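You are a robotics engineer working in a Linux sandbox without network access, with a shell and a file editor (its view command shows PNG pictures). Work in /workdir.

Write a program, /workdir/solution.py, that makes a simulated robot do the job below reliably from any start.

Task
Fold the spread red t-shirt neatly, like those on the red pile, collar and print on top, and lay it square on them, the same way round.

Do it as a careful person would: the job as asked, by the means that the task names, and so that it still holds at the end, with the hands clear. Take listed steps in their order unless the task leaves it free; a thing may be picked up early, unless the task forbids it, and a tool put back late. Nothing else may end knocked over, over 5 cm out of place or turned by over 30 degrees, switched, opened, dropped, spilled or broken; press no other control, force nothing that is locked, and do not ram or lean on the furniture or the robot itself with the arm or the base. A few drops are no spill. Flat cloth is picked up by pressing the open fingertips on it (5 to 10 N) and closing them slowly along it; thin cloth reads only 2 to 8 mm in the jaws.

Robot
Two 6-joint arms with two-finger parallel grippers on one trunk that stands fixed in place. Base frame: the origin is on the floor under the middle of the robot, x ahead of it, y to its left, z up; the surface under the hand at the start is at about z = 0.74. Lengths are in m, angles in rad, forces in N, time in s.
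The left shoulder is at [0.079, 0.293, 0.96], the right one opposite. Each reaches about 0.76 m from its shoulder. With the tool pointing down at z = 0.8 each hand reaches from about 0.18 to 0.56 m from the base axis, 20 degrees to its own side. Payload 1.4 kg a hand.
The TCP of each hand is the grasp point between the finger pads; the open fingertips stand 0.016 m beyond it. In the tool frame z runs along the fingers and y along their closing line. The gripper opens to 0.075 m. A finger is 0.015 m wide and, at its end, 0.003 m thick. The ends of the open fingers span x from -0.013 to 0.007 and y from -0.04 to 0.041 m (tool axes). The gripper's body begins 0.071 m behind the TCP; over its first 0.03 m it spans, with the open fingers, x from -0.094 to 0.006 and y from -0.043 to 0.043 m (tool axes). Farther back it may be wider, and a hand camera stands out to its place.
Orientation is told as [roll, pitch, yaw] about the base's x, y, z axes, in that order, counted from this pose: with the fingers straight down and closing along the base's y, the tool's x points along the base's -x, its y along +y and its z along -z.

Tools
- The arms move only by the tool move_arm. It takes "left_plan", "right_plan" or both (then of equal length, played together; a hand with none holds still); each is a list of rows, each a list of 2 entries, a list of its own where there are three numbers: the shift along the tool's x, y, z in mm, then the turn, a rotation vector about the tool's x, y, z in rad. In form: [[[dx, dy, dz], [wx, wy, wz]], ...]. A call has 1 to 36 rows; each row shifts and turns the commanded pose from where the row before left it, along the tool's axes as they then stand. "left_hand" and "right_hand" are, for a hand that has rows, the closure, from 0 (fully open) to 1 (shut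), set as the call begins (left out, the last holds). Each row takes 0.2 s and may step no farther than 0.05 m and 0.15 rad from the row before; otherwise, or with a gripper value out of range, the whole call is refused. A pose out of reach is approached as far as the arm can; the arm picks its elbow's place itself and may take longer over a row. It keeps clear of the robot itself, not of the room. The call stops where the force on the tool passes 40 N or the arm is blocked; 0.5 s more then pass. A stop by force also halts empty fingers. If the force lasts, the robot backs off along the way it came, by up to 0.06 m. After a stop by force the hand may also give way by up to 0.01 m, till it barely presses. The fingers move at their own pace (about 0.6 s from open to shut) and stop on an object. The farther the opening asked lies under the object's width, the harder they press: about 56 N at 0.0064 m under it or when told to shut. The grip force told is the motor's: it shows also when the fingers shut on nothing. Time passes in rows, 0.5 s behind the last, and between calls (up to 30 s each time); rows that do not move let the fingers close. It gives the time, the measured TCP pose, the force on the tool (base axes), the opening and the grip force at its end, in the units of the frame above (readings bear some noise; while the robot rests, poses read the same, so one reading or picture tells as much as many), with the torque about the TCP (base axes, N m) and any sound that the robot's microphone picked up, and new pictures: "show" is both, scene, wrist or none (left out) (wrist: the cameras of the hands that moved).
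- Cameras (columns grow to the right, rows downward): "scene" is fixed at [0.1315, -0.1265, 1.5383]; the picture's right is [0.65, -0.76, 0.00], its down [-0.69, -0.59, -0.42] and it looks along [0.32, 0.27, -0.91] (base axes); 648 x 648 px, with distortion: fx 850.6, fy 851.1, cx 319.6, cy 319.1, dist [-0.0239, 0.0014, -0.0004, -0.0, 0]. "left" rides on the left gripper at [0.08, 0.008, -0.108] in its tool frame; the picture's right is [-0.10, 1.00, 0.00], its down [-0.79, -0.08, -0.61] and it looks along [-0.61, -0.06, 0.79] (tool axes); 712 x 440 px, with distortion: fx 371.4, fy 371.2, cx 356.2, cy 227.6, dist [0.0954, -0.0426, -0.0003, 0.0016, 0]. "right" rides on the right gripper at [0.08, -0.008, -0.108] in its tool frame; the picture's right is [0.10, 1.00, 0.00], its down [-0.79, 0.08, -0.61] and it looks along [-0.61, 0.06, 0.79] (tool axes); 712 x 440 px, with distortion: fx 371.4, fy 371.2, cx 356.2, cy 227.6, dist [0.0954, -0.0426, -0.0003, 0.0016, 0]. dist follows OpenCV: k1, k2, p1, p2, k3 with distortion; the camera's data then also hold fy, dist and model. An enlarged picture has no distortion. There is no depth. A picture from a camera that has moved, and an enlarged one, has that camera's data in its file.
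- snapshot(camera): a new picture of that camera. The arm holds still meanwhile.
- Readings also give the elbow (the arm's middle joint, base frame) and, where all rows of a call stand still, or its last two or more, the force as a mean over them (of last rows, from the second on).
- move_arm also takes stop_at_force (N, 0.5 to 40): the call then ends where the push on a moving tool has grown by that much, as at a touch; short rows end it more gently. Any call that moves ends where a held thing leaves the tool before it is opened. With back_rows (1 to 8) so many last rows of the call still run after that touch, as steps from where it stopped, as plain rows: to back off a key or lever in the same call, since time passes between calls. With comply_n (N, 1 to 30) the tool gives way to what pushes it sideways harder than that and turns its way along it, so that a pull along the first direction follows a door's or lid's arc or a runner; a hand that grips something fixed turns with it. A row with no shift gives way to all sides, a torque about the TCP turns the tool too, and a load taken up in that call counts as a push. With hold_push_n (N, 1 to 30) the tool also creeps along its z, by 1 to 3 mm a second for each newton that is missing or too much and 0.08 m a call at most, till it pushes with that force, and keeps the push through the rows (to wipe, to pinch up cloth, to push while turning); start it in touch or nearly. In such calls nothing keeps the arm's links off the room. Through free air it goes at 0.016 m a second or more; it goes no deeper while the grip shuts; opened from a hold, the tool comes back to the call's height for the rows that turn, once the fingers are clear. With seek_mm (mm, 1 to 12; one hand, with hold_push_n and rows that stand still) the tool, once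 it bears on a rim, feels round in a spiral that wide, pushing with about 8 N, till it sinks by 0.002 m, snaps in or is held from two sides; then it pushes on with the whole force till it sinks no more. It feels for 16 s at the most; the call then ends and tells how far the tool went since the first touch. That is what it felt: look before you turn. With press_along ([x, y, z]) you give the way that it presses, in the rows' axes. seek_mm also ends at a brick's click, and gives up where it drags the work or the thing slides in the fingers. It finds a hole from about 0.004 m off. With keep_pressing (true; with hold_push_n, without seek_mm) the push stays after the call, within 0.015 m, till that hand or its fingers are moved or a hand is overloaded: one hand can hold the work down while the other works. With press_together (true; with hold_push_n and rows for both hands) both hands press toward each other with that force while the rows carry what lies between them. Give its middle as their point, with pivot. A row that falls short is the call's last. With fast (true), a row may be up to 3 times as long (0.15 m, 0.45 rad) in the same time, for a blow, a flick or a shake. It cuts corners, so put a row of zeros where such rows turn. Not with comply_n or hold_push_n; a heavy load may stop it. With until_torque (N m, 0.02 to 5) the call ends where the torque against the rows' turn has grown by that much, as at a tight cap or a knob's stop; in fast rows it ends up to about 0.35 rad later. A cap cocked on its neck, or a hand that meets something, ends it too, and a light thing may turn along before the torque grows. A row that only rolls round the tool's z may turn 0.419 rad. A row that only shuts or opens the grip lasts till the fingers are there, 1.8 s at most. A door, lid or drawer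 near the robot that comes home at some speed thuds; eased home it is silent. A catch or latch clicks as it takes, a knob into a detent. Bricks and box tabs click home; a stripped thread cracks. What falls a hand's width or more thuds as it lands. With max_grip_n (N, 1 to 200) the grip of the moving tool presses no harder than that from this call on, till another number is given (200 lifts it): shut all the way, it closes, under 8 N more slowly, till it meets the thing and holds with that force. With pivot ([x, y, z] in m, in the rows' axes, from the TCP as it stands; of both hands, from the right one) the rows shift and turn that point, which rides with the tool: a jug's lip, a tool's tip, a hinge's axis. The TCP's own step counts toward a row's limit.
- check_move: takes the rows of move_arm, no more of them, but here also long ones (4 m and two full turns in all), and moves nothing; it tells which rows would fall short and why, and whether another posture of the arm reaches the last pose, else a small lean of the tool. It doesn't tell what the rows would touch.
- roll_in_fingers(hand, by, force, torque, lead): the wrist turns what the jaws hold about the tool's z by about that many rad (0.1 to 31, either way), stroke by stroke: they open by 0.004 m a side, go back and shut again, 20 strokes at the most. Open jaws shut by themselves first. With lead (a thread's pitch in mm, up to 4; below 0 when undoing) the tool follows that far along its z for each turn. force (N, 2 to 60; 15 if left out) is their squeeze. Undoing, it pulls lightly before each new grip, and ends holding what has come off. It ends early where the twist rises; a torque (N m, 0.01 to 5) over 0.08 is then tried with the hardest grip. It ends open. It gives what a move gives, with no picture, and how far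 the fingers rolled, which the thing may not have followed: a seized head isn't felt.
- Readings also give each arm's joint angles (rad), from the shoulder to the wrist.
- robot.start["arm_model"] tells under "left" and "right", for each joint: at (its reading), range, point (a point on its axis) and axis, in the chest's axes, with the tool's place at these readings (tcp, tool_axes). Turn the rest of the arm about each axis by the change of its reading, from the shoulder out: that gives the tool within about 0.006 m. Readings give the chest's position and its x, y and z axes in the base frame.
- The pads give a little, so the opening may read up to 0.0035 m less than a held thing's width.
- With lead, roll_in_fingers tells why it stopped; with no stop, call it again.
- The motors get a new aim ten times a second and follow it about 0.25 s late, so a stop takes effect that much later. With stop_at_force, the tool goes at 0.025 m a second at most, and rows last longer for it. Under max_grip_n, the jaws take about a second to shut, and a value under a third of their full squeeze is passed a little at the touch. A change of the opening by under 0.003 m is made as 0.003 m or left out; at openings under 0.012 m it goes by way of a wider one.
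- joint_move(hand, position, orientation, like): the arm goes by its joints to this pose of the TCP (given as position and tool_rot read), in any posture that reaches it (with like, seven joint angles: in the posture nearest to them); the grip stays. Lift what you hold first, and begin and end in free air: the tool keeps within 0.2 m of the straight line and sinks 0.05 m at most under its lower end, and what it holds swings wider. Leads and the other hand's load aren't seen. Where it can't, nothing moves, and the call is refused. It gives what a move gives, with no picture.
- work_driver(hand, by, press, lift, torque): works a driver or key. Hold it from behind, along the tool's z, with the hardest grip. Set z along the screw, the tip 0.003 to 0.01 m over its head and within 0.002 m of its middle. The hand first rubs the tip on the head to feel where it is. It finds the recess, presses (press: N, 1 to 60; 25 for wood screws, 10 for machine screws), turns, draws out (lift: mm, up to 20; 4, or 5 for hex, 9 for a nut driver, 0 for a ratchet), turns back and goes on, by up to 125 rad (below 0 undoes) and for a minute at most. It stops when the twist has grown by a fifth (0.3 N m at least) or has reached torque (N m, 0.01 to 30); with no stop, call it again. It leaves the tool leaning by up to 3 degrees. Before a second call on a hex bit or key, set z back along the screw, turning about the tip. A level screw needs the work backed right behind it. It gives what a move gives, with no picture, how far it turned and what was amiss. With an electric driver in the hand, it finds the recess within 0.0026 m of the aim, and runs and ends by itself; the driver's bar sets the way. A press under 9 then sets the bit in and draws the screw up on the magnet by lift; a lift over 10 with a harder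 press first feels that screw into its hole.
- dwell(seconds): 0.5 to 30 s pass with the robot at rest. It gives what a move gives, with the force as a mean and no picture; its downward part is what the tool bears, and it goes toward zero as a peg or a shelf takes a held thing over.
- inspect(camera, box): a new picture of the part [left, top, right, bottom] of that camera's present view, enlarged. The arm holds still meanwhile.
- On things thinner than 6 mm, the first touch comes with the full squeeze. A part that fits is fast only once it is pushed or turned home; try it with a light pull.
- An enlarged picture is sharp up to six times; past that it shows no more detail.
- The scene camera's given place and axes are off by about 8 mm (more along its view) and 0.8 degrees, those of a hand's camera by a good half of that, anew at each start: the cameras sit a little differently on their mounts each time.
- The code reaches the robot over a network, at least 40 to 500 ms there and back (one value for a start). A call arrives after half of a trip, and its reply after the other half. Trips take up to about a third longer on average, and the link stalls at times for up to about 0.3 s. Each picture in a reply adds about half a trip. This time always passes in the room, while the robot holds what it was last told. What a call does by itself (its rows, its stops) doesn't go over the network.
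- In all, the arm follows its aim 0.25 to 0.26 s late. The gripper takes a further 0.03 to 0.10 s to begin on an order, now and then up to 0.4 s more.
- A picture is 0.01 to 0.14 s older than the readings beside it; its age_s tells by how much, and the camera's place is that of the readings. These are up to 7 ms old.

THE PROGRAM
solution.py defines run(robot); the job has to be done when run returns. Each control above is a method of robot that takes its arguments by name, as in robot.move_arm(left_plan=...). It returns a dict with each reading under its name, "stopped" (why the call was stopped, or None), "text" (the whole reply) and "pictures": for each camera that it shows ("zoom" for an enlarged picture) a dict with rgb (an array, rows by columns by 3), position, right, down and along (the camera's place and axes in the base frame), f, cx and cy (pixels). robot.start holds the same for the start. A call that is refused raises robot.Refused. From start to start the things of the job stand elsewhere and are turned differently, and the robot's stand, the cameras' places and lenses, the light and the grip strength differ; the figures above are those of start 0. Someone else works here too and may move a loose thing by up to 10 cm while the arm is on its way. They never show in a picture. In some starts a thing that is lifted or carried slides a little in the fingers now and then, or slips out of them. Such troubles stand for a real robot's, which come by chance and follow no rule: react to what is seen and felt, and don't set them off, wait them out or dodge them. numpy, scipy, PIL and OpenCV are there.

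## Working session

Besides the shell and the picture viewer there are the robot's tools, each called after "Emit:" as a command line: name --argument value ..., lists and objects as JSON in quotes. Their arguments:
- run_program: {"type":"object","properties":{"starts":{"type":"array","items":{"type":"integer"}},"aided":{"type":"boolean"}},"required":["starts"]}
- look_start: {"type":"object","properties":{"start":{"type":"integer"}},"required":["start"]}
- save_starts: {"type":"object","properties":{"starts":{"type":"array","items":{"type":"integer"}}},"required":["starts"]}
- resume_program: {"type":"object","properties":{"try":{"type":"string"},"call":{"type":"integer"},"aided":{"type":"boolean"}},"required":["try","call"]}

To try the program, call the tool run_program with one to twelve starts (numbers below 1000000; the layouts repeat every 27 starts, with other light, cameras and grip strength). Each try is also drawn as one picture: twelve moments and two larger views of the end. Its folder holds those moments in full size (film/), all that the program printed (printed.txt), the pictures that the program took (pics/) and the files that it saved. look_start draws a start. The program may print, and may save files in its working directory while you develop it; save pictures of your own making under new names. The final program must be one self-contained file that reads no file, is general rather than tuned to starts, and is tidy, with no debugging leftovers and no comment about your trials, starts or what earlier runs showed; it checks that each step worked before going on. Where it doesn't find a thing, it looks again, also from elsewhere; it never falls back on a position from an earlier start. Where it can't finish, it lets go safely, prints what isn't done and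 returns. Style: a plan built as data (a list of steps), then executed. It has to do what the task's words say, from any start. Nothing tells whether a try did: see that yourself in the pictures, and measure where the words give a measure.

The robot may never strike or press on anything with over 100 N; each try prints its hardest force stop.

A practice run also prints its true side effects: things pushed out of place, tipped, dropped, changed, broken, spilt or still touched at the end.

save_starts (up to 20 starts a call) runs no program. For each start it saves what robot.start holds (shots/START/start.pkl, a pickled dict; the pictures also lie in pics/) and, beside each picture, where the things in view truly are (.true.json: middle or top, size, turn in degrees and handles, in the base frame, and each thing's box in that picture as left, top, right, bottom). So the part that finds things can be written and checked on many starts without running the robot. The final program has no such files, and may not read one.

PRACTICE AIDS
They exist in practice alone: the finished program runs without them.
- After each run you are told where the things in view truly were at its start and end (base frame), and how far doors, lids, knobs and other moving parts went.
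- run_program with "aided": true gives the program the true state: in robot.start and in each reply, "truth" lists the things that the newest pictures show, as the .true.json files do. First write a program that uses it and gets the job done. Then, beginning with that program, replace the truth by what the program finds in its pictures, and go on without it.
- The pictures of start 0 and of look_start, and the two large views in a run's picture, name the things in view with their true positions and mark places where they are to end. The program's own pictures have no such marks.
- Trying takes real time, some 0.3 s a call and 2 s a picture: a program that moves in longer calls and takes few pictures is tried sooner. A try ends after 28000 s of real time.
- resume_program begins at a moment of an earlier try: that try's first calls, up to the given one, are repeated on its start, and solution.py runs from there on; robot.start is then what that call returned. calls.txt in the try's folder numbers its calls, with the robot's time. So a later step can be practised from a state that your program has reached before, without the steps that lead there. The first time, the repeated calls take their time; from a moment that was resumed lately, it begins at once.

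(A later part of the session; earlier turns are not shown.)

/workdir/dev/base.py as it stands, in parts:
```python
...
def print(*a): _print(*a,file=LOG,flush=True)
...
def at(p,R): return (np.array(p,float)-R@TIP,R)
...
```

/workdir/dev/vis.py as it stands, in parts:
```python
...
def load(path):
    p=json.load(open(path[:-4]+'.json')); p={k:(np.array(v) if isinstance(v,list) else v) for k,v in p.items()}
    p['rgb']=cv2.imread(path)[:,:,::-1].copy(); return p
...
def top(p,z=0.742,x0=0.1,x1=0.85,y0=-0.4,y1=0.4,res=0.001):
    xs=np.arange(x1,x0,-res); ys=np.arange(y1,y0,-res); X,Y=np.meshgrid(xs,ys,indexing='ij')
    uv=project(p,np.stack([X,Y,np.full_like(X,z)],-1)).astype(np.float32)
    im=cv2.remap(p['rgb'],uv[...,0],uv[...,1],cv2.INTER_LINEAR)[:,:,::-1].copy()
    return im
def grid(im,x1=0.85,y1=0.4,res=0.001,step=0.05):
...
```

```bash
cd /workdir; cat > dev/motion.py <<'E'
import numpy as np
import cv2
from scipy.optimize import least_squares
from scipy.spatial.transform import Rotation

HANDS = ("left", "right")
TABLE_Z = 0.74
MAX_GAP = 0.075
TIP = np.array([-0.003, 0.0, 0.016])        # middle of the fingertips, in tool axes
DOWN = np.diag([-1.0, 1.0, -1.0])           # tool axes with the fingers straight down
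PLATE_FRONT, PLATE_LOW, PLATE_TOP = 0.165, 0.80, 0.868   # the plate that carries the arms

# Balls that cover an arm: link (upper arm, forearm, wrist, hand), centre in its axes, radius.
BALLS = [(0, .13, 0, 0, .04), (0, .26, 0, 0, .055),
         (1, .077, 0, .02, .037), (1, .14, 0, .035, .04), (1, .2, 0, 0, .035),
         (2, .005, 0, 0, .048), (2, .04, 0, -.08, .03), (2, .071, 0, -.075, .037),
         (2, .046, 0, -.006, .03),
         (3, -.046, 0, -.152, .035), (3, -.046, 0, -.115, .032),
         (3, -.085, .045, -.08, .017), (3, -.085, -.045, -.08, .017),
         (3, -.003, .055, -.07, .018), (3, -.003, -.055, -.07, .018),
         (3, .085, 0, -.108, .02), (3, .035, 0, -.12, .01),
         (3, 0, .025, -.04, .014), (3, 0, -.025, -.04, .014), (3, 0, 0, 0, .015)]
RADII = np.array([ball[4] for ball in BALLS])
BULKY = slice(0, 17)                        # all but the fingers


class Failure(Exception):
    """A step could not be done."""


def turn(vector):
    return Rotation.from_rotvec(vector).as_matrix()


def turn_vector(matrix):
    return Rotation.from_matrix(matrix).as_rotvec()


def wrap(angle):
    return (angle + np.pi) % (2 * np.pi) - np.pi


def attitude(R):
    """Yaw of the closing line, its slope (lean), and the tool's tilt about it."""
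    return np.stack([np.arctan2(-R[..., 0, 1], R[..., 1, 1]),
                     np.arcsin(np.clip(R[..., 2, 1], -1, 1)),
                     np.arctan2(-R[..., 2, 0], -R[..., 2, 2])], -1)


class Goal:
    """Where the fingertips are wanted, in which attitude, and how much each part matters."""

    def __init__(self, tip, yaw=0.0, lean=0.0, tilt=0.0, care=(1.0, 1.0, 1.0), firm=1.0):
        self.tip = np.array(tip, float)
        self.angles = np.array([yaw, lean, tilt], float)
        self.care = np.array(care, float)
        self.firm = firm


class Arm:
    """Forward kinematics of one arm, for many postures at once."""

    JOINTS = [0, 1, 3, 4, 5, 6]

    def __init__(self, model, chest):
        self.at, self.range, point, axis = (np.array(model[key], float)[self.JOINTS]
                                            for key in ("at", "range", "point", "axis"))
        self.point = point + chest
        axis /= np.linalg.norm(axis, axis=1)[:, None]
        self.cross = np.array([np.cross(np.eye(3), a) for a in axis])
        self.tcp = np.array(model["tcp"]) + chest
        self.axes = Rotation.from_matrix(np.array(model["tool_axes"]).T).as_matrix()
        p, pitch = self.point, axis[3]
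        frames = []
        for origin, x in ((p[1], p[2] - p[1]), (p[2], p[3] - p[2]),
                          (p[3], axis[4] * np.sign(axis[4] @ (p[4] - p[3])))):
            x = x / np.linalg.norm(x)
            frames.append((origin, np.c_[x, pitch, np.cross(x, pitch)]))
        frames.append((self.tcp, self.axes))
        self.balls = np.array([frames[b[0]][0] + frames[b[0]][1] @ b[1:4] for b in BALLS])
        self.ball_joint = np.array([(1, 2, 3, 5)[b[0]] for b in BALLS])

    def place(self, postures):
        """Fingertips, tool axes and ball centres for each row of joint angles."""
        n = len(postures)
        R, t = np.tile(np.eye(3), (n, 1, 1)), np.zeros((n, 3))
        balls = np.empty((n, len(BALLS), 3))
        for i, K in enumerate(self.cross):
            a = (postures[:, i] - self.at[i])[:, None, None]
            Q = np.eye(3) + np.sin(a) * K + (1 - np.cos(a)) * (K @ K)
            t = t + np.einsum("nij,nj->ni", R, self.point[i] - Q @ self.point[i])
            R = R @ Q
            mine = self.ball_joint == i
            balls[:, mine] = np.einsum("nij,kj->nki", R, self.balls[mine]) + t[:, None]
        return R @ (self.tcp + self.axes @ TIP) + t, R @ self.axes, balls


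class Planner:
    """Finds postures of both arms that meet their goals and keep clear of everything else."""

    def __init__(self, start):
        chest = np.array(start["chest position"])
        self.arms = {h: Arm(start["arm_model"][h], chest) for h in HANDS}
        self.obstacles = []                 # boxes as (middle, half size)

    def _misfit(self, q, goals, before, stay):
        parts, balls = [stay * (q - before)], []
        for k, hand in enumerate(HANDS):
            arm, joints = self.arms[hand], q[:, 6 * k:6 * k + 6]
            tip, R, centres = arm.place(joints)
            balls.append(centres)
            goal = goals.get(hand)
            if goal is None:
                parts.append(300 * (joints - before[6 * k:6 * k + 6]))
                continue
            parts += [400 * goal.firm * (tip - goal.tip), goal.care * wrap(attitude(R) - goal.angles)]
            slack = np.minimum(joints - arm.range[:, 0], arm.range[:, 1] - joints)
            parts.append(40 * np.minimum(slack - 0.1, 0))
            parts.append(10 * np.minimum(joints[:, 2:3] - 0.62, 0))
            x, z = centres[:, 2:, 0], centres[:, 2:, 2]
            off = np.stack([x - PLATE_FRONT, np.maximum(z - PLATE_TOP, PLATE_LOW - z)], -1)
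            parts.append(200 * np.minimum(self._outside(off) - RADII[2:] - 0.014, 0))
            parts.append(200 * np.minimum(centres[:, BULKY, 2] - RADII[BULKY] - TABLE_Z - 0.02, 0))
            for middle, half in self.obstacles:
                off = np.abs(centres[:, BULKY] - middle) - half
                parts.append(200 * np.minimum(self._outside(off) - RADII[BULKY] - 0.012, 0))
        apart = np.linalg.norm(balls[0][:, :, None] - balls[1][:, None], axis=-1)
        apart = apart - RADII[:, None] - RADII[None]
        parts.append(200 * np.minimum(apart.min(axis=2) - 0.02, 0))
        return np.hstack(parts)

    @staticmethod
    def _outside(off):
        return np.linalg.norm(np.maximum(off, 0), axis=-1) + np.minimum(off.max(axis=-1), 0)

    def solve(self, goals, before, stay=0.3):
        """The twelve joint angles, near those before, that fit the goals best, and the misfit."""
        q, damping = before.copy(), 1.0
        for _ in range(60):
            r = self._misfit(np.vstack([q, q + 1e-5 * np.eye(12)]), goals, before, stay)
            J = (r[1:] - r[0]).T / 1e-5
            tries = damping * np.array([0.03, 0.3, 3.0, 30.0, 300.0, 3000.0])
            steps = np.array([np.linalg.solve(J.T @ J + d * np.eye(12), -J.T @ r[0]) for d in tries])
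            steps *= np.minimum(1, 0.3 / (np.abs(steps).max(axis=1, keepdims=True) + 1e-12))
            costs = (self._misfit(q + steps, goals, before, stay) ** 2).sum(axis=1)
            best, cost = costs.argmin(), r[0] @ r[0]
            if costs[best] > cost - 1e-5:
                break
            q, damping = q + steps[best], float(np.clip(tries[best], 0.1, 1e3))
        return q, cost

    def pose(self, q, hand):
        k = HANDS.index(hand)
        tip, R, _ = self.arms[hand].place(q[None, 6 * k:6 * k + 6])
        return tip[0], R[0]

    def route(self, waypoints, q, stride):
        """Postures along straight lines through the waypoints (each a goal for the same hands)."""
        postures = []
        last = None
        for goals in waypoints:
            here = {h: self.pose(q, h) for h in goals}
            begin = {h: last[h].angles if last else attitude(here[h][1]) for h in goals}
            end, _ = self.solve(goals, q, stay=0.05)
            count = max(max(np.linalg.norm(g.tip - here[h][0]) / stride,
                            np.linalg.norm(turn_vector(here[h][1].T @ self.pose(end, h)[1])) / 0.12)
                        for h, g in goals.items())
            count = max(1, int(np.ceil(count - 0.05)))
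            for i in range(1, count + 1):
                s = i / count
                between = {h: Goal(here[h][0] + s * (g.tip - here[h][0]),
                                   *(begin[h] + s * (g.angles - begin[h])), care=g.care, firm=g.firm)
                           for h, g in goals.items()}
                q, _ = self.solve(between, q, stay=0.3 if i < count else 0.1)
                postures.append(q)
            last = goals
        return postures


class Body:
    """Moves the real arms along planned routes and keeps the latest readings."""

    def __init__(self, robot):
        self.robot = robot
        self.reading = robot.start
        self.planner = Planner(robot.start)
        self.aim = {}                       # the commanded poses, where they are known

    def posture(self):
        return np.concatenate([np.array(self.reading[h + "_joint angles"])[Arm.JOINTS] for h in HANDS])

    def pose(self, hand):
        R = Rotation.from_euler("xyz", self.reading[hand + "_tool_rot"]).as_matrix() @ DOWN
        return np.array(self.reading[hand + "_position"]) + R @ TIP, R

    def tip(self, hand):
        return self.pose(hand)[0]

    def gap(self, hand):
        return self.reading[hand + "_finger_gap"]

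    def send(self, rows, gaps=None, **options):
        for hand, gap in (gaps or {}).items():
            options[hand + "_hand"] = float(np.clip(1 - gap / MAX_GAP, 0, 1))
        self.reading = self.robot.move_arm(**{h + "_plan": r for h, r in rows.items()}, **options)
        text = self.reading["text"]
        LOGCALL(self, rows, options)
        done = not self.reading["stopped"] and "out of reach" not in text
        if not done or "hold_push_n" in options:
            for hand in rows:
                self.aim.pop(hand, None)
        return done

    def wait(self, hands, count=1, **options):
        return self.send({h: [[[0, 0, 0], [0, 0, 0]]] * count for h in hands}, **options)

    def play(self, poses, **options):
        """Plays equally long lists of (fingertip, axes), one for each moving hand."""
        now = {h: self.aim.get(h) or self.pose(h) for h in poses}
        rows = {h: [] for h in poses}
        for step in zip(*poses.values()):
            step = dict(zip(poses, step))
            shift = {h: (p - R @ TIP) - (now[h][0] - now[h][1] @ TIP) for h, (p, R) in step.items()}
            spin = {h: turn_vector(now[h][1].T @ R) for h, (p, R) in step.items()}
            count = int(max(max(np.linalg.norm(shift[h]) / 0.049, np.linalg.norm(spin[h]) / 0.145)
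                            for h in step)) + 1
            for h in step:
                for i in range(count):
                    R = now[h][1] @ turn(spin[h] * i / count)
                    rows[h].append([(1000 * R.T @ shift[h] / count).tolist(), (spin[h] / count).tolist()])
            now = step
        self.aim.update(now)
        show = options.pop("show", "none")
        total = len(next(iter(rows.values())))
        for i in range(0, total, 36):
            if not self.send({h: r[i:i + 36] for h, r in rows.items()},
                             show=show if i + 36 >= total else "none", **options):
                return False
        return True

    def move(self, waypoints, stride=0.04, **options):
        """Goes through the waypoints; tells how far the fingertips end from the last one."""
        if isinstance(waypoints, dict):
            waypoints = [waypoints]
        postures = self.planner.route(waypoints, self.posture(), stride)
        self.play({h: [self.planner.pose(q, h) for q in postures] for h in waypoints[0]}, **options)
        return max(np.linalg.norm(self.tip(h) - g.tip) for h, g in waypoints[-1].items())

    def nudge(self, shifts, count=1, **options):
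        """Shifts the commanded places by so much (base axes), without turning."""
        poses = {}
        for hand, shift in shifts.items():
            p, R = self.aim.get(hand) or self.pose(hand)
            poses[hand] = [(p + np.asarray(shift) * (i + 1) / count, R) for i in range(count)]
        return self.play(poses, **options)

    def settle(self, tips, within=0.003):
        """Makes up for what the soft joints leave short of these places."""
        for _ in range(2):
            errors = {h: np.asarray(p) - self.tip(h) for h, p in tips.items()}
            if max(np.linalg.norm(e) for e in errors.values()) < within:
                break
            self.nudge({h: np.clip(e, -0.015, 0.015) for h, e in errors.items()})
E
cat > dev/devlib.py <<'E'
import os,re,pickle,time,sys
np.set_printoptions(precision=4,suppress=True,linewidth=200)
LOG=open('log.txt','w') if os.path.exists('.link') else sys.stdout
def log(*a): print(*a,file=LOG,flush=True)
TRUTH=[None]; NCALL=[0]
def LOGCALL(b,rows,options):
    o=b.reading; NCALL[0]+=1
    if o.get('truth'): TRUTH[0]=o['truth']
    log(f"#{NCALL[0]} [{o['time']:.1f}] n={len(next(iter(rows.values())))}",{k:(round(v,2) if isinstance(v,float) else v) for k,v in options.items() if v!='none'},' | '.join(f"{h[0]} {b.tip(h)} a{attitude(b.pose(h)[1]).round(2)} F{o[h+'_force']} gap {o[h+'_finger_gap']} gf {o[h+'_gripper_force']}" for h in rows))
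    for l in o['text'].split('\n'):
        if not any(l.startswith(k) for k in('time','left_','right_','chest','left joints','right joints')): log('      >',l)
def startno():
    m=re.findall(r'start(\d+)',os.getcwd()); return int(m[-1]) if m else -1
def tshirt(robot=None):
    return [t for t in (TRUTH[0] or robot.start['truth']) if 'small' in t['name']][0]
def tframe(t):
    c=np.array(t['own_corners']); hm=(c[0]+c[1])/2; u=np.array(t['neck'])-hm; u[2]=0; u/=np.linalg.norm(u); v=np.array([-u[1],u[0],0])
    return (lambda a,l,z: np.r_[(hm+a*u+l*v)[:2],z]), np.arctan2(u[1],u[0])
PARK={'left':Goal([0.3,0.42,0.94],tilt=0.1,firm=0.05),'right':Goal([0.3,-0.42,0.94],tilt=0.1,firm=0.05)}
E
cat > dev/t_plan.py <<'E'
exec(open('dev/motion.py').read()); exec(open('dev/devlib.py').read())
d=pickle.load(open('shots/21/start.pkl','rb')); pl=Planner(d)
q0=np.concatenate([np.array(d[h+'_joint angles'])[Arm.JOINTS] for h in HANDS])
print(pl.pose(q0,'left'),d['left_position'])
def show(goals,q,tag=''):
    q,c=pl.solve(goals,q,stay=0.05)
    print(tag,'cost %.2f'%c,' | '.join(f"{h[0]} {g.tip.round(3)} err {np.linalg.norm(pl.pose(q,h)[0]-g.tip):.4f} att {attitude(pl.pose(q,h)[1]).round(2)}" for h,g in goals.items())); return q
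if __name__=='__main__':
  t0=time.time()
  for hx in (0.2,0.23,0.26):
    for y0 in (0,-0.08,0.08):
      q=q0; print('hem',hx,'y0',y0)
      for t in (0,0.5,1):
        g={}
        for h,a,l in(('left',0.355,0.25),('right',0.02,0.17)):
            r=l-0.104; g[h]=Goal([hx+a,y0+0.104+r*np.cos(t*np.pi),0.745+0.75*r*np.sin(t*np.pi)],care=(2,30,0.5) if t==0 else (1,1,0.5))
        q=show(g,q)
  print(time.time()-t0)
E
python3 dev/t_plan.py
```

```text
(array([0.3093, 0.1354, 0.9707]), array([[-1.    ,  0.003 ,  0.0076],
       [ 0.003 ,  1.    ,  0.0041],
       [-0.0075,  0.0041, -1.    ]])) [0.3063, 0.1353, 0.9864]
hem 0.2 y0 0
 cost 0.27 l [0.555 0.25  0.745] err 0.0000 att [ 0.   -0.    0.07] | r [0.22  0.17  0.745] err 0.0000 att [-0.23  0.   -0.4 ]
 cost 0.06 l [0.555 0.104 0.854] err 0.0000 att [-0.01 -0.05  0.29] | r [0.22  0.104 0.794] err 0.0000 att [ 0.01 -0.02 -0.35]
 cost 0.33 l [ 0.555 -0.042  0.745] err 0.0002 att [-0.2  -0.2   0.43] | r [0.22  0.038 0.745] err 0.0001 att [-0.02 -0.25 -0.51]
hem 0.2 y0 -0.08
 cost 0.05 l [0.555 0.17  0.745] err 0.0000 att [ 0.   -0.    0.11] | r [0.22  0.09  0.745] err 0.0000 att [-0.   0.  -0.4]
 cost 0.05 l [0.555 0.024 0.854] err 0.0000 att [-0.01 -0.06  0.4 ] | r [0.22  0.024 0.794] err 0.0000 att [ 0.   -0.   -0.01]
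 cost 0.31 l [ 0.555 -0.122  0.745] err 0.0000 att [-0.07 -0.37  0.51] | r [ 0.22  -0.042  0.745] err 0.0000 att [-0.16  0.16 -0.43]
hem 0.2 y0 0.08
 cost 1.95 l [0.555 0.33  0.745] err 0.0000 att [0.   0.   0.07] | r [0.22  0.25  0.745] err 0.0001 att [-0.68  0.   -0.61]
 cost 0.04 l [0.555 0.184 0.854] err 0.0000 att [-0.   -0.05  0.29] | r [0.22  0.184 0.794] err 0.0000 att [-0.03  0.1  -0.16]
 cost 0.09 l [0.555 0.038 0.745] err 0.0000 att [-0.01 -0.07  0.41] | r [0.22  0.118 0.745] err 0.0000 att [ 0.   -0.01 -0.4 ]
hem 0.23 y0 0
 cost 0.33 l [0.585 0.25  0.745] err 0.0000 att [ 0.   -0.    0.18] | r [0.25  0.17  0.745] err 0.0001 att [-0.27  0.   -0.23]
 cost 0.06 l [0.585 0.104 0.854] err 0.0000 att [-0.01 -0.05  0.38] | r [0.25  0.104 0.794] err 0.0000 att [ 0.   -0.02 -0.28]
 cost 5.15 l [ 0.585 -0.042  0.745] err 0.0020 att [-0.17 -0.2   0.62] | r [0.25  0.038 0.745] err 0.0031 att [ 0.35 -0.11 -0.43]
hem 0.23 y0 -0.08
 cost 0.04 l [0.585 0.17  0.745] err 0.0000 att [-0.   -0.    0.22] | r [0.25  0.09  0.745] err 0.0000 att [-0.    0.   -0.24]
 cost 0.07 l [0.585 0.024 0.854] err 0.0000 att [-0.02 -0.07  0.5 ] | r [0.25  0.024 0.794] err 0.0000 att [ 0.   -0.   -0.01]
 cost 0.31 l [ 0.585 -0.122  0.745] err 0.0000 att [-0.11 -0.36  0.65] | r [ 0.25  -0.042  0.745] err 0.0000 att [-0.12  0.18 -0.26]
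hem 0.23 y0 0.08
 cost 2.51 l [0.585 0.33  0.745] err 0.0000 att [0.   0.   0.17] | r [0.25  0.25  0.745] err 0.0001 att [-0.77  0.   -0.61]
 cost 0.06 l [0.585 0.184 0.854] err 0.0000 att [-0.   -0.05  0.38] | r [0.25  0.184 0.794] err 0.0000 att [-0.03  0.12 -0.11]
 cost 0.13 l [0.585 0.038 0.745] err 0.0000 att [-0.02 -0.14  0.48] | r [0.25  0.118 0.745] err 0.0000 att [-0.07  0.13 -0.37]
hem 0.26 y0 0
 cost 1.79 l [0.615 0.25  0.745] err 0.0000 att [-0.   -0.    0.45] | r [0.28  0.17  0.745] err 0.0002 att [0.64 0.01 0.13]
 cost 0.08 l [0.615 0.104 0.854] err 0.0000 att [-0.02 -0.05  0.54] | r [0.28  0.104 0.794] err 0.0000 att [ 0.01 -0.03 -0.15]
 cost 12.09 l [ 0.615 -0.042  0.745] err 0.0041 att [ 0.28 -0.57  0.71] | r [0.28  0.038 0.745] err 0.0031 att [ 1.03 -0.3  -0.31]
hem 0.26 y0 -0.08
 cost 0.04 l [0.615 0.17  0.745] err 0.0000 att [-0.   -0.    0.34] | r [0.28  0.09  0.745] err 0.0000 att [ 0.    0.   -0.05]
 cost 0.10 l [0.615 0.024 0.854] err 0.0000 att [-0.02 -0.07  0.61] | r [0.28  0.024 0.794] err 0.0000 att [ 0.   -0.   -0.01]
 cost 0.50 l [ 0.615 -0.122  0.745] err 0.0003 att [ 0.02 -0.5   0.69] | r [ 0.28  -0.042  0.745] err 0.0000 att [-0.09  0.25 -0.07]
hem 0.26 y0 0.08
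 cost 3.34 l [0.615 0.33  0.745] err 0.0000 att [0.   0.   0.33] | r [0.28  0.25  0.745] err 0.0002 att [0.9  0.   0.43]
 cost 0.09 l [0.615 0.184 0.854] err 0.0000 att [-0.01 -0.05  0.51] | r [0.28  0.184 0.794] err 0.0000 att [-0.    0.14  0.08]
 cost 0.18 l [0.615 0.038 0.745] err 0.0000 att [-0.04 -0.18  0.55] | r [0.28  0.118 0.745] err 0.0000 att [-0.09  0.23 -0.19]
0.9777500629425049
```

```bash
cd /workdir; cat > dev/e5.py <<'E'
def run(robot):
    b=Body(robot); no=startno(); var=(no//27)%4 if no>=0 else 0
    op=[0.030,0.030,0.022,0.04][var]; out=[0.006,-0.006,0.002,0.015][var]; comp=[1,1,0,1][var]
    FL=0.104
    P,ang=tframe(tshirt(robot))
    for side in (1,-1):
        far,near=('left','right') if side>0 else ('right','left')
        ga={far:0.35,near:0.022}; ge={far:0.263,near:0.182}
        mid={h:ge[h]+out-op/2 for h in ga}
        G=lambda z,firm=1: {h:Goal(P(ga[h],side*mid[h],z),yaw=ang,care=(2,30,0.5),firm=firm) for h in ga}
        b.move([G(0.83,0.1),G(0.76)],gaps={h:op for h in ga})
        b.settle({h:g.tip for h,g in G(0.752).items()})
        b.wait(ga,6,hold_push_n=6,show='wrist')
        rows={h:[[(b.pose(h)[1].T@(P(0,-side*comp*(op-0.004)/2/2,0)-P(0,0,0))*1000).tolist(),[0,0,0]]]*2+[[[0,0,0],[0,0,0]]]*3 for h in ga}
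        b.send(rows,hold_push_n=6,gaps={h:0 for h in ga},show='wrist')
        b.nudge({h:[0,0,0.012] for h in ga}); b.aim={}
        way=[]
        for t in np.linspace(0,np.pi,11)[1:]:
            g={}
            for h in ga:
                li=mid[h]-op/2; w=li-FL; l0=mid[h]-comp*op/2; l1=FL-w+0.004
                c=(l0+l1)/2; r=(l0-l1)/2
                g[h]=Goal(P(ga[h],side*(c+r*np.cos(t)),0.748+0.006*t/np.pi+0.75*r*np.sin(t)),yaw=ang,care=(1,1,0.5))
            way.append(g)
        b.move(way[:5],show='scene')
        b.move(way[5:],show='wrist')
        b.wait(ga,2,gaps={h:0.03 for h in ga})
        b.move([{h:Goal(b.tip(h)+P(0,-side*dl,dz)-P(0,0,0),*attitude(b.pose(h)[1]),firm=f) for h in ga} for dl,dz,f in ((0.01,0.025,0.5),(0.,0.1,0.1))],show='wrist')
        b.move(PARK,show='scene'); log(tshirt())
E
cat dev/motion.py dev/devlib.py dev/e5.py > solution.py
```

```text
(no output)
```

Emit:
run_program --starts '[21,48,75,102]' --aided true

```text
start 21: the program ran to its end; ended at 43 s after 22 calls; force stops 0; side effects: none; picture: runs/009_start21/film.png
truly, at the start (base frame, m): small red t-shirt middle [0.464, -0.013, 0.742], its own corners (two of the hem, then the upper outer ends) [[0.21, -0.203, 0.742], [0.199, 0.162, 0.743], [0.583, 0.265, 0.743], [0.599, -0.284, 0.743]], the middle of its top edge [0.688, -0.006, 0.742], 100% lying open; folded red t-shirt middle [0.332, -0.461, 0.771], turned -89.0 degrees; folded red t-shirt middle [0.329, -0.458, 0.75], turned -91.0 degrees
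truly, at the end (base frame, m): small red t-shirt middle [0.458, -0.03, 0.746], its own corners (two of the hem, then the upper outer ends) [[0.215, -0.057, 0.754], [0.208, 0.016, 0.755], [0.554, -0.019, 0.766], [0.562, -0.259, 0.747]], the middle of its top edge [0.681, 0.002, 0.742], 68% lying open; folded red t-shirt middle [0.332, -0.461, 0.771], turned -89.0 degrees; folded red t-shirt middle [0.329, -0.458, 0.75], turned -91.0 degrees

start 48: the program ran to its end; ended at 53 s after 21 calls; force stops 0; side effects: none; picture: runs/009_start48/film.png
truly, at the start (base frame, m): small red t-shirt middle [0.464, -0.013, 0.742], its own corners (two of the hem, then the upper outer ends) [[0.21, -0.203, 0.742], [0.199, 0.162, 0.743], [0.583, 0.265, 0.743], [0.599, -0.284, 0.743]], the middle of its top edge [0.688, -0.006, 0.742], 100% lying open; folded red t-shirt middle [0.332, -0.461, 0.771], turned -89.0 degrees; folded red t-shirt middle [0.329, -0.458, 0.75], turned -91.0 degrees
truly, at the end (base frame, m): small red t-shirt middle [0.457, -0.019, 0.748], its own corners (two of the hem, then the upper outer ends) [[0.211, -0.069, 0.769], [0.21, 0.059, 0.765], [0.572, -0.034, 0.761], [0.565, -0.009, 0.758]], the middle of its top edge [0.679, -0.007, 0.742], 52% lying open; folded red t-shirt middle [0.332, -0.461, 0.771], turned -89.0 degrees; folded red t-shirt middle [0.329, -0.458, 0.75], turned -91.0 degrees

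start 75: the program ran to its end; ended at 53 s after 21 calls; force stops 0; side effects: none; picture: runs/009_start75/film.png
truly, at the start (base frame, m): small red t-shirt middle [0.464, -0.013, 0.742], its own corners (two of the hem, then the upper outer ends) [[0.21, -0.203, 0.742], [0.199, 0.162, 0.743], [0.583, 0.265, 0.743], [0.599, -0.284, 0.743]], the middle of its top edge [0.688, -0.006, 0.742], 100% lying open; folded red t-shirt middle [0.332, -0.461, 0.771], turned -89.0 degrees; folded red t-shirt middle [0.329, -0.458, 0.75], turned -91.0 degrees
truly, at the end (base frame, m): small red t-shirt middle [0.454, -0.036, 0.746], its own corners (two of the hem, then the upper outer ends) [[0.209, -0.076, 0.755], [0.205, 0.022, 0.756], [0.542, -0.011, 0.76], [0.558, -0.267, 0.745]], the middle of its top edge [0.678, -0.011, 0.742], 67% lying open; folded red t-shirt middle [0.332, -0.461, 0.771], turned -89.0 degrees; folded red t-shirt middle [0.329, -0.458, 0.75], turned -91.0 degrees

start 102: the program ran to its end; ended at 43 s after 22 calls; force stops 0; side effects: none; picture: runs/009_start102/film.png
truly, at the start (base frame, m): small red t-shirt middle [0.464, -0.013, 0.742], its own corners (two of the hem, then the upper outer ends) [[0.21, -0.203, 0.742], [0.199, 0.162, 0.743], [0.583, 0.265, 0.743], [0.599, -0.284, 0.743]], the middle of its top edge [0.688, -0.006, 0.742], 100% lying open; folded red t-shirt middle [0.332, -0.461, 0.771], turned -89.0 degrees; folded red t-shirt middle [0.329, -0.458, 0.75], turned -91.0 degrees
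truly, at the end (base frame, m): small red t-shirt middle [0.46, -0.017, 0.747], its own corners (two of the hem, then the upper outer ends) [[0.211, -0.051, 0.748], [0.212, 0.022, 0.755], [0.562, -0.022, 0.755], [0.562, 0.003, 0.769]], the middle of its top edge [0.682, -0.019, 0.742], 54% lying open; folded red t-shirt middle [0.332, -0.461, 0.771], turned -89.0 degrees; folded red t-shirt middle [0.329, -0.458, 0.75], turned -91.0 degrees
```

```bash
cd /workdir; cat runs/009_start21/log.txt | cut -c1-260; ls runs/009_start21/pics | grep png | tr '\n' ' '
```

```text
#1 [4.0] n=15 {'left_hand': 0.6, 'right_hand': 0.6} l [0.5481 0.2434 0.7638] a[0.04 0.01 0.09] F[-3.7, -0.2, 0.3] gap 0.0305 gf 0.0 | r [0.2221 0.1563 0.7632] a[ 0.01  0.01 -0.24] F[2.5, 3.6, 0.0] gap 0.0305 gf 0.0
#2 [4.7] n=1 {} l [0.5502 0.2428 0.7573] a[0.04 0.01 0.1 ] F[-0.1, -1.3, 0.4] gap 0.0305 gf 0.1 | r [0.2202 0.1517 0.7501] a[ 0.    0.   -0.25] F[-1.7, -2.8, 0.9] gap 0.0302 gf 0.1
#3 [5.5] n=1 {} l [0.5425 0.2439 0.7444] a[0.04 0.01 0.08] F[5.9, -1.0, 0.6] gap 0.0305 gf 0.0 | r [0.2201 0.1514 0.7506] a[ 0.01 -0.   -0.25] F[-1.3, -1.7, 0.0] gap 0.0302 gf 0.0
#4 [7.3] n=6 {'hold_push_n': 6, 'show': 'wrist'} l [0.5424 0.2438 0.7427] a[0.04 0.01 0.08] F[-2.6, -0.4, 3.7] gap 0.0305 gf 0.1 | r [0.2186 0.1536 0.7491] a[ 0.    0.01 -0.26] F[4.1, 6.3, 4.4] gap 0.0305 gf 0.0
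#5 [9.0] n=5 {'hold_push_n': 6, 'show': 'wrist', 'left_hand': 1.0, 'right_hand': 1.0} l [0.5458 0.2366 0.7418] a[ 0.03 -0.    0.09] F[-5.7, 2.4, 6.1] gap 0.0017 gf 53.9 | r [0.2176 0.1482 0.7485] a[ 0.    0.04 -0.26] F[-1.3, -1.2, 5.0] gap 0.0019 gf 54.0
#6 [9.9] n=1 {} l [0.5458 0.2365 0.7428] a[ 0.03 -0.    0.09] F[0.1, 1.6, 3.1] gap 0.0017 gf 54.0 | r [0.2168 0.1475 0.7498] a[ 0.    0.04 -0.26] F[1.9, 2.9, 2.6] gap 0.0019 gf 53.9
#7 [11.6] n=5 {'show': 'scene'} l [0.547  0.0943 0.8381] a[ 0.02 -0.05  0.26] F[4.0, -1.3, 1.1] gap 0.0017 gf 53.8 | r [0.2214 0.0793 0.777 ] a[ 0.04 -0.08 -0.24] F[4.7, 6.4, -2.5] gap 0.0019 gf 54.1
#8 [13.7] n=6 {'show': 'wrist'} l [ 0.5543 -0.0372  0.752 ] a[ 0.   -0.15  0.43] F[-5.3, 4.3, 2.8] gap 0.0017 gf 53.9 | r [0.2254 0.027  0.7522] a[-0.03  0.08 -0.31] F[-3.9, -2.6, 2.7] gap 0.0019 gf 54.2
#9 [15.0] n=2 {'left_hand': 0.6, 'right_hand': 0.6} l [ 0.5571 -0.0403  0.7528] a[ 0.   -0.16  0.44] F[2.7, -1.8, 1.9] gap 0.0295 gf 0.0 | r [0.2261 0.0278 0.7523] a[-0.03  0.08 -0.31] F[-0.4, -0.5, 0.5] gap 0.03 gf 0.1
#10 [16.2] n=3 {'show': 'wrist'} l [ 0.5518 -0.0448  0.8353] a[-0.02 -0.24  0.44] F[-1.6, 0.2, -1.6] gap 0.0295 gf 0.0 | r [0.2257 0.0179 0.8412] a[-0.08  0.13 -0.25] F[0.9, 0.5, -2.1] gap 0.03 gf 0.1
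#11 [19.8] n=14 {'show': 'scene'} l [0.2968 0.4151 0.927 ] a[ 0.   -0.    0.08] F[0.9, 0.1, -1.6] gap 0.0295 gf 0.0 | r [ 0.3014 -0.4199  0.9506] a[-0.   -0.05  0.11] F[-2.0, 1.7, -1.9] gap 0.03 gf 0.2
{'name': 'small red t-shirt', 'centre': [0.462, -0.032, 0.744], 'corners': [[0.212, -0.196, 0.742], [0.596, -0.267, 0.741], [0.667, 0.111, 0.749], [0.199, 0.086, 0.75]], 'top_z': 0.77, 'own_corners': [[0.212, -0.196, 0.742], [0.209, 0.027, 0.756], [0.557, -0.0
#12 [26.2] n=26 {'right_hand': 0.6, 'left_hand': 0.6} r [ 0.5654 -0.2692  0.7744] a[ 0.04 -0.04  0.16] F[-2.5, -0.2, 1.0] gap 0.03 gf 0.0 | l [ 0.2281 -0.1973  0.7561] a[ 0.37 -0.01 -0.22] F[2.6, -5.4, -0.6] gap 0.0295 gf 0.0
#13 [27.0] n=1 {} r [ 0.5651 -0.2669  0.7622] a[ 0.03 -0.04  0.17] F[0.3, -0.2, 0.7] gap 0.03 gf 0.0 | l [ 0.2301 -0.1944  0.7508] a[ 0.38 -0.01 -0.23] F[0.9, -4.1, 1.9] gap 0.0295 gf 0.1
#14 [27.8] n=1 {} r [ 0.5626 -0.2641  0.7518] a[ 0.03 -0.04  0.17] F[0.5, 0.2, 1.8] gap 0.03 gf 0.0 | l [ 0.2303 -0.1942  0.7509] a[ 0.38 -0.01 -0.23] F[2.5, -5.3, 1.2] gap 0.0295 gf 0.2
#15 [29.6] n=6 {'hold_push_n': 6, 'show': 'wrist'} r [ 0.5638 -0.2637  0.744 ] a[ 0.04 -0.04  0.17] F[-4.6, -0.5, 4.0] gap 0.03 gf 0.2 | l [ 0.2289 -0.1954  0.75  ] a[ 0.38 -0.01 -0.24] F[3.9, -4.5, 4.4] gap 0.0298 gf 0.1
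#16 [31.3] n=5 {'hold_push_n': 6, 'show': 'wrist', 'right_hand': 1.0, 'left_hand': 1.0} r [ 0.5672 -0.2561  0.7434] a[ 0.04 -0.06  0.17] F[-6.4, -1.8, 5.1] gap 0.0 gf 41.7 | l [ 0.2284 -0.1924  0.75  ] a[ 0.38 -0.04 -0.25] F[2.4, -4.8, 6.0] gap 0.0022 gf 53.8
#17 [32.1] n=1 {} r [ 0.5669 -0.2561  0.7444] a[ 0.04 -0.06  0.17] F[-4.5, -1.9, 2.8] gap 0.0 gf 41.5 | l [ 0.228  -0.1914  0.7509] a[ 0.38 -0.04 -0.25] F[3.8, -5.3, 3.9] gap 0.0022 gf 54.2
#18 [34.4] n=7 {'show': 'scene'} r [ 0.5513 -0.1137  0.834 ] a[0.04 0.05 0.29] F[-5.4, -2.4, -1.6] gap 0.0 gf 41.6 | l [ 0.2296 -0.1161  0.7761] a[ 0.03  0.06 -0.18] F[3.4, -6.2, 0.1] gap 0.0022 gf 54.0
#19 [36.5] n=6 {'show': 'wrist'} r [0.5525 0.0211 0.7561] a[0.05 0.16 0.42] F[1.8, 0.0, 1.5] gap 0.0 gf 40.6 | l [ 0.2296 -0.0647  0.7545] a[ 0.1  -0.1  -0.29] F[-1.4, -0.2, 1.8] gap 0.0022 gf 53.9
#20 [37.8] n=2 {'right_hand': 0.6, 'left_hand': 0.6} r [0.5519 0.0223 0.7561] a[0.04 0.17 0.42] F[-0.2, -0.2, 1.1] gap 0.03 gf 0.1 | l [ 0.2288 -0.0624  0.7516] a[ 0.1  -0.09 -0.3 ] F[-2.4, 2.1, 1.5] gap 0.03 gf 0.0
#21 [39.2] n=3 {'show': 'wrist'} r [0.55   0.0269 0.8433] a[0.05 0.26 0.41] F[3.7, 3.5, -0.9] gap 0.03 gf 0.1 | l [ 0.2273 -0.052   0.8385] a[ 0.14 -0.15 -0.25] F[0.2, 0.8, -0.3] gap 0.03 gf 0.1
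#22 [42.6] n=13 {'show': 'scene'} l [0.299  0.4227 0.9552] a[-0.    0.05  0.11] F[0.0, 1.2, -0.1] gap 0.03 gf 0.1 | r [ 0.2971 -0.4155  0.9304] a[-0.01  0.02  0.07] F[1.1, 0.6, -0.7] gap 0.03 gf 0.2
{'name': 'small red t-shirt', 'centre': [0.458, -0.03, 0.746], 'corners': [[0.21, -0.114, 0.746], [0.571, -0.251, 0.744], [0.667, 0.105, 0.75], [0.196, 0.075, 0.75]], 'top_z': 0.768, 'own_corners': [[0.215, -0.057, 0.754], [0.208, 0.016, 0.755], [0.554, -0.019
000_left.png 000_right.png 000_scene.png 005_left.png 005_right.png 006_left.png 006_right.png 008_scene.png 009_left.png 009_right.png 011_left.png 011_right.png 012_scene.png 017_left.png 017_right.png 018_left.png 018_right.png 021_scene.png 022_left.png 022_right.png 024_left.png 024_right.png 025_scene.png 
```

```bash
cd /workdir; cat > dev/tops.py <<'E'
import sys,glob; sys.path.insert(0,'dev')
from vis import *
# usage: tops.py run idx,idx,.. [cols] [res]
run=sys.argv[1]; idx=[int(i) for i in sys.argv[2].split(',')]; cols=int(sys.argv[3]) if len(sys.argv)>3 else 4; res=float(sys.argv[4]) if len(sys.argv)>4 else 0.0015
box=[float(v) for v in sys.argv[5].split(',')] if len(sys.argv)>5 else [0.15,0.78,-0.35,0.35]
ims=[]
dirs=sorted([d for r in run.split('+') for d in glob.glob(f'runs/{r}*')],key=lambda d:(d[:8],int(d.split('start')[1].split('_')[0])))
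for i in idx:
  for d in dirs:
    fs=sorted(glob.glob(d+'/pics/*_scene.png'))
    if not -len(fs)<=i<len(fs): im=np.zeros_like(ims[-1]); ims.append(im); continue
    im=top(load(fs[i]),z=0.748,x0=box[0],x1=box[1],y0=box[2],y1=box[3],res=res)
    im=np.clip(im*(135/np.percentile(im[...,2],75))*1.25,0,255).astype(np.uint8)
    im=grid(im,x1=box[1],y1=box[3],res=res,step=0.1)
    cv2.putText(im,d.split('start')[1]+' '+fs[i][-13:-10],(50,35),0,.6,(255,255,0),2); ims.append(im)
while len(ims)%cols: ims.append(ims[0]*0)
cv2.imwrite('dev/m.png',np.vstack([np.hstack(ims[i:i+cols]) for i in range(0,len(ims),cols)]))
E
python3 dev/tops.py 009 2,-1
```

```text
(no output)
```

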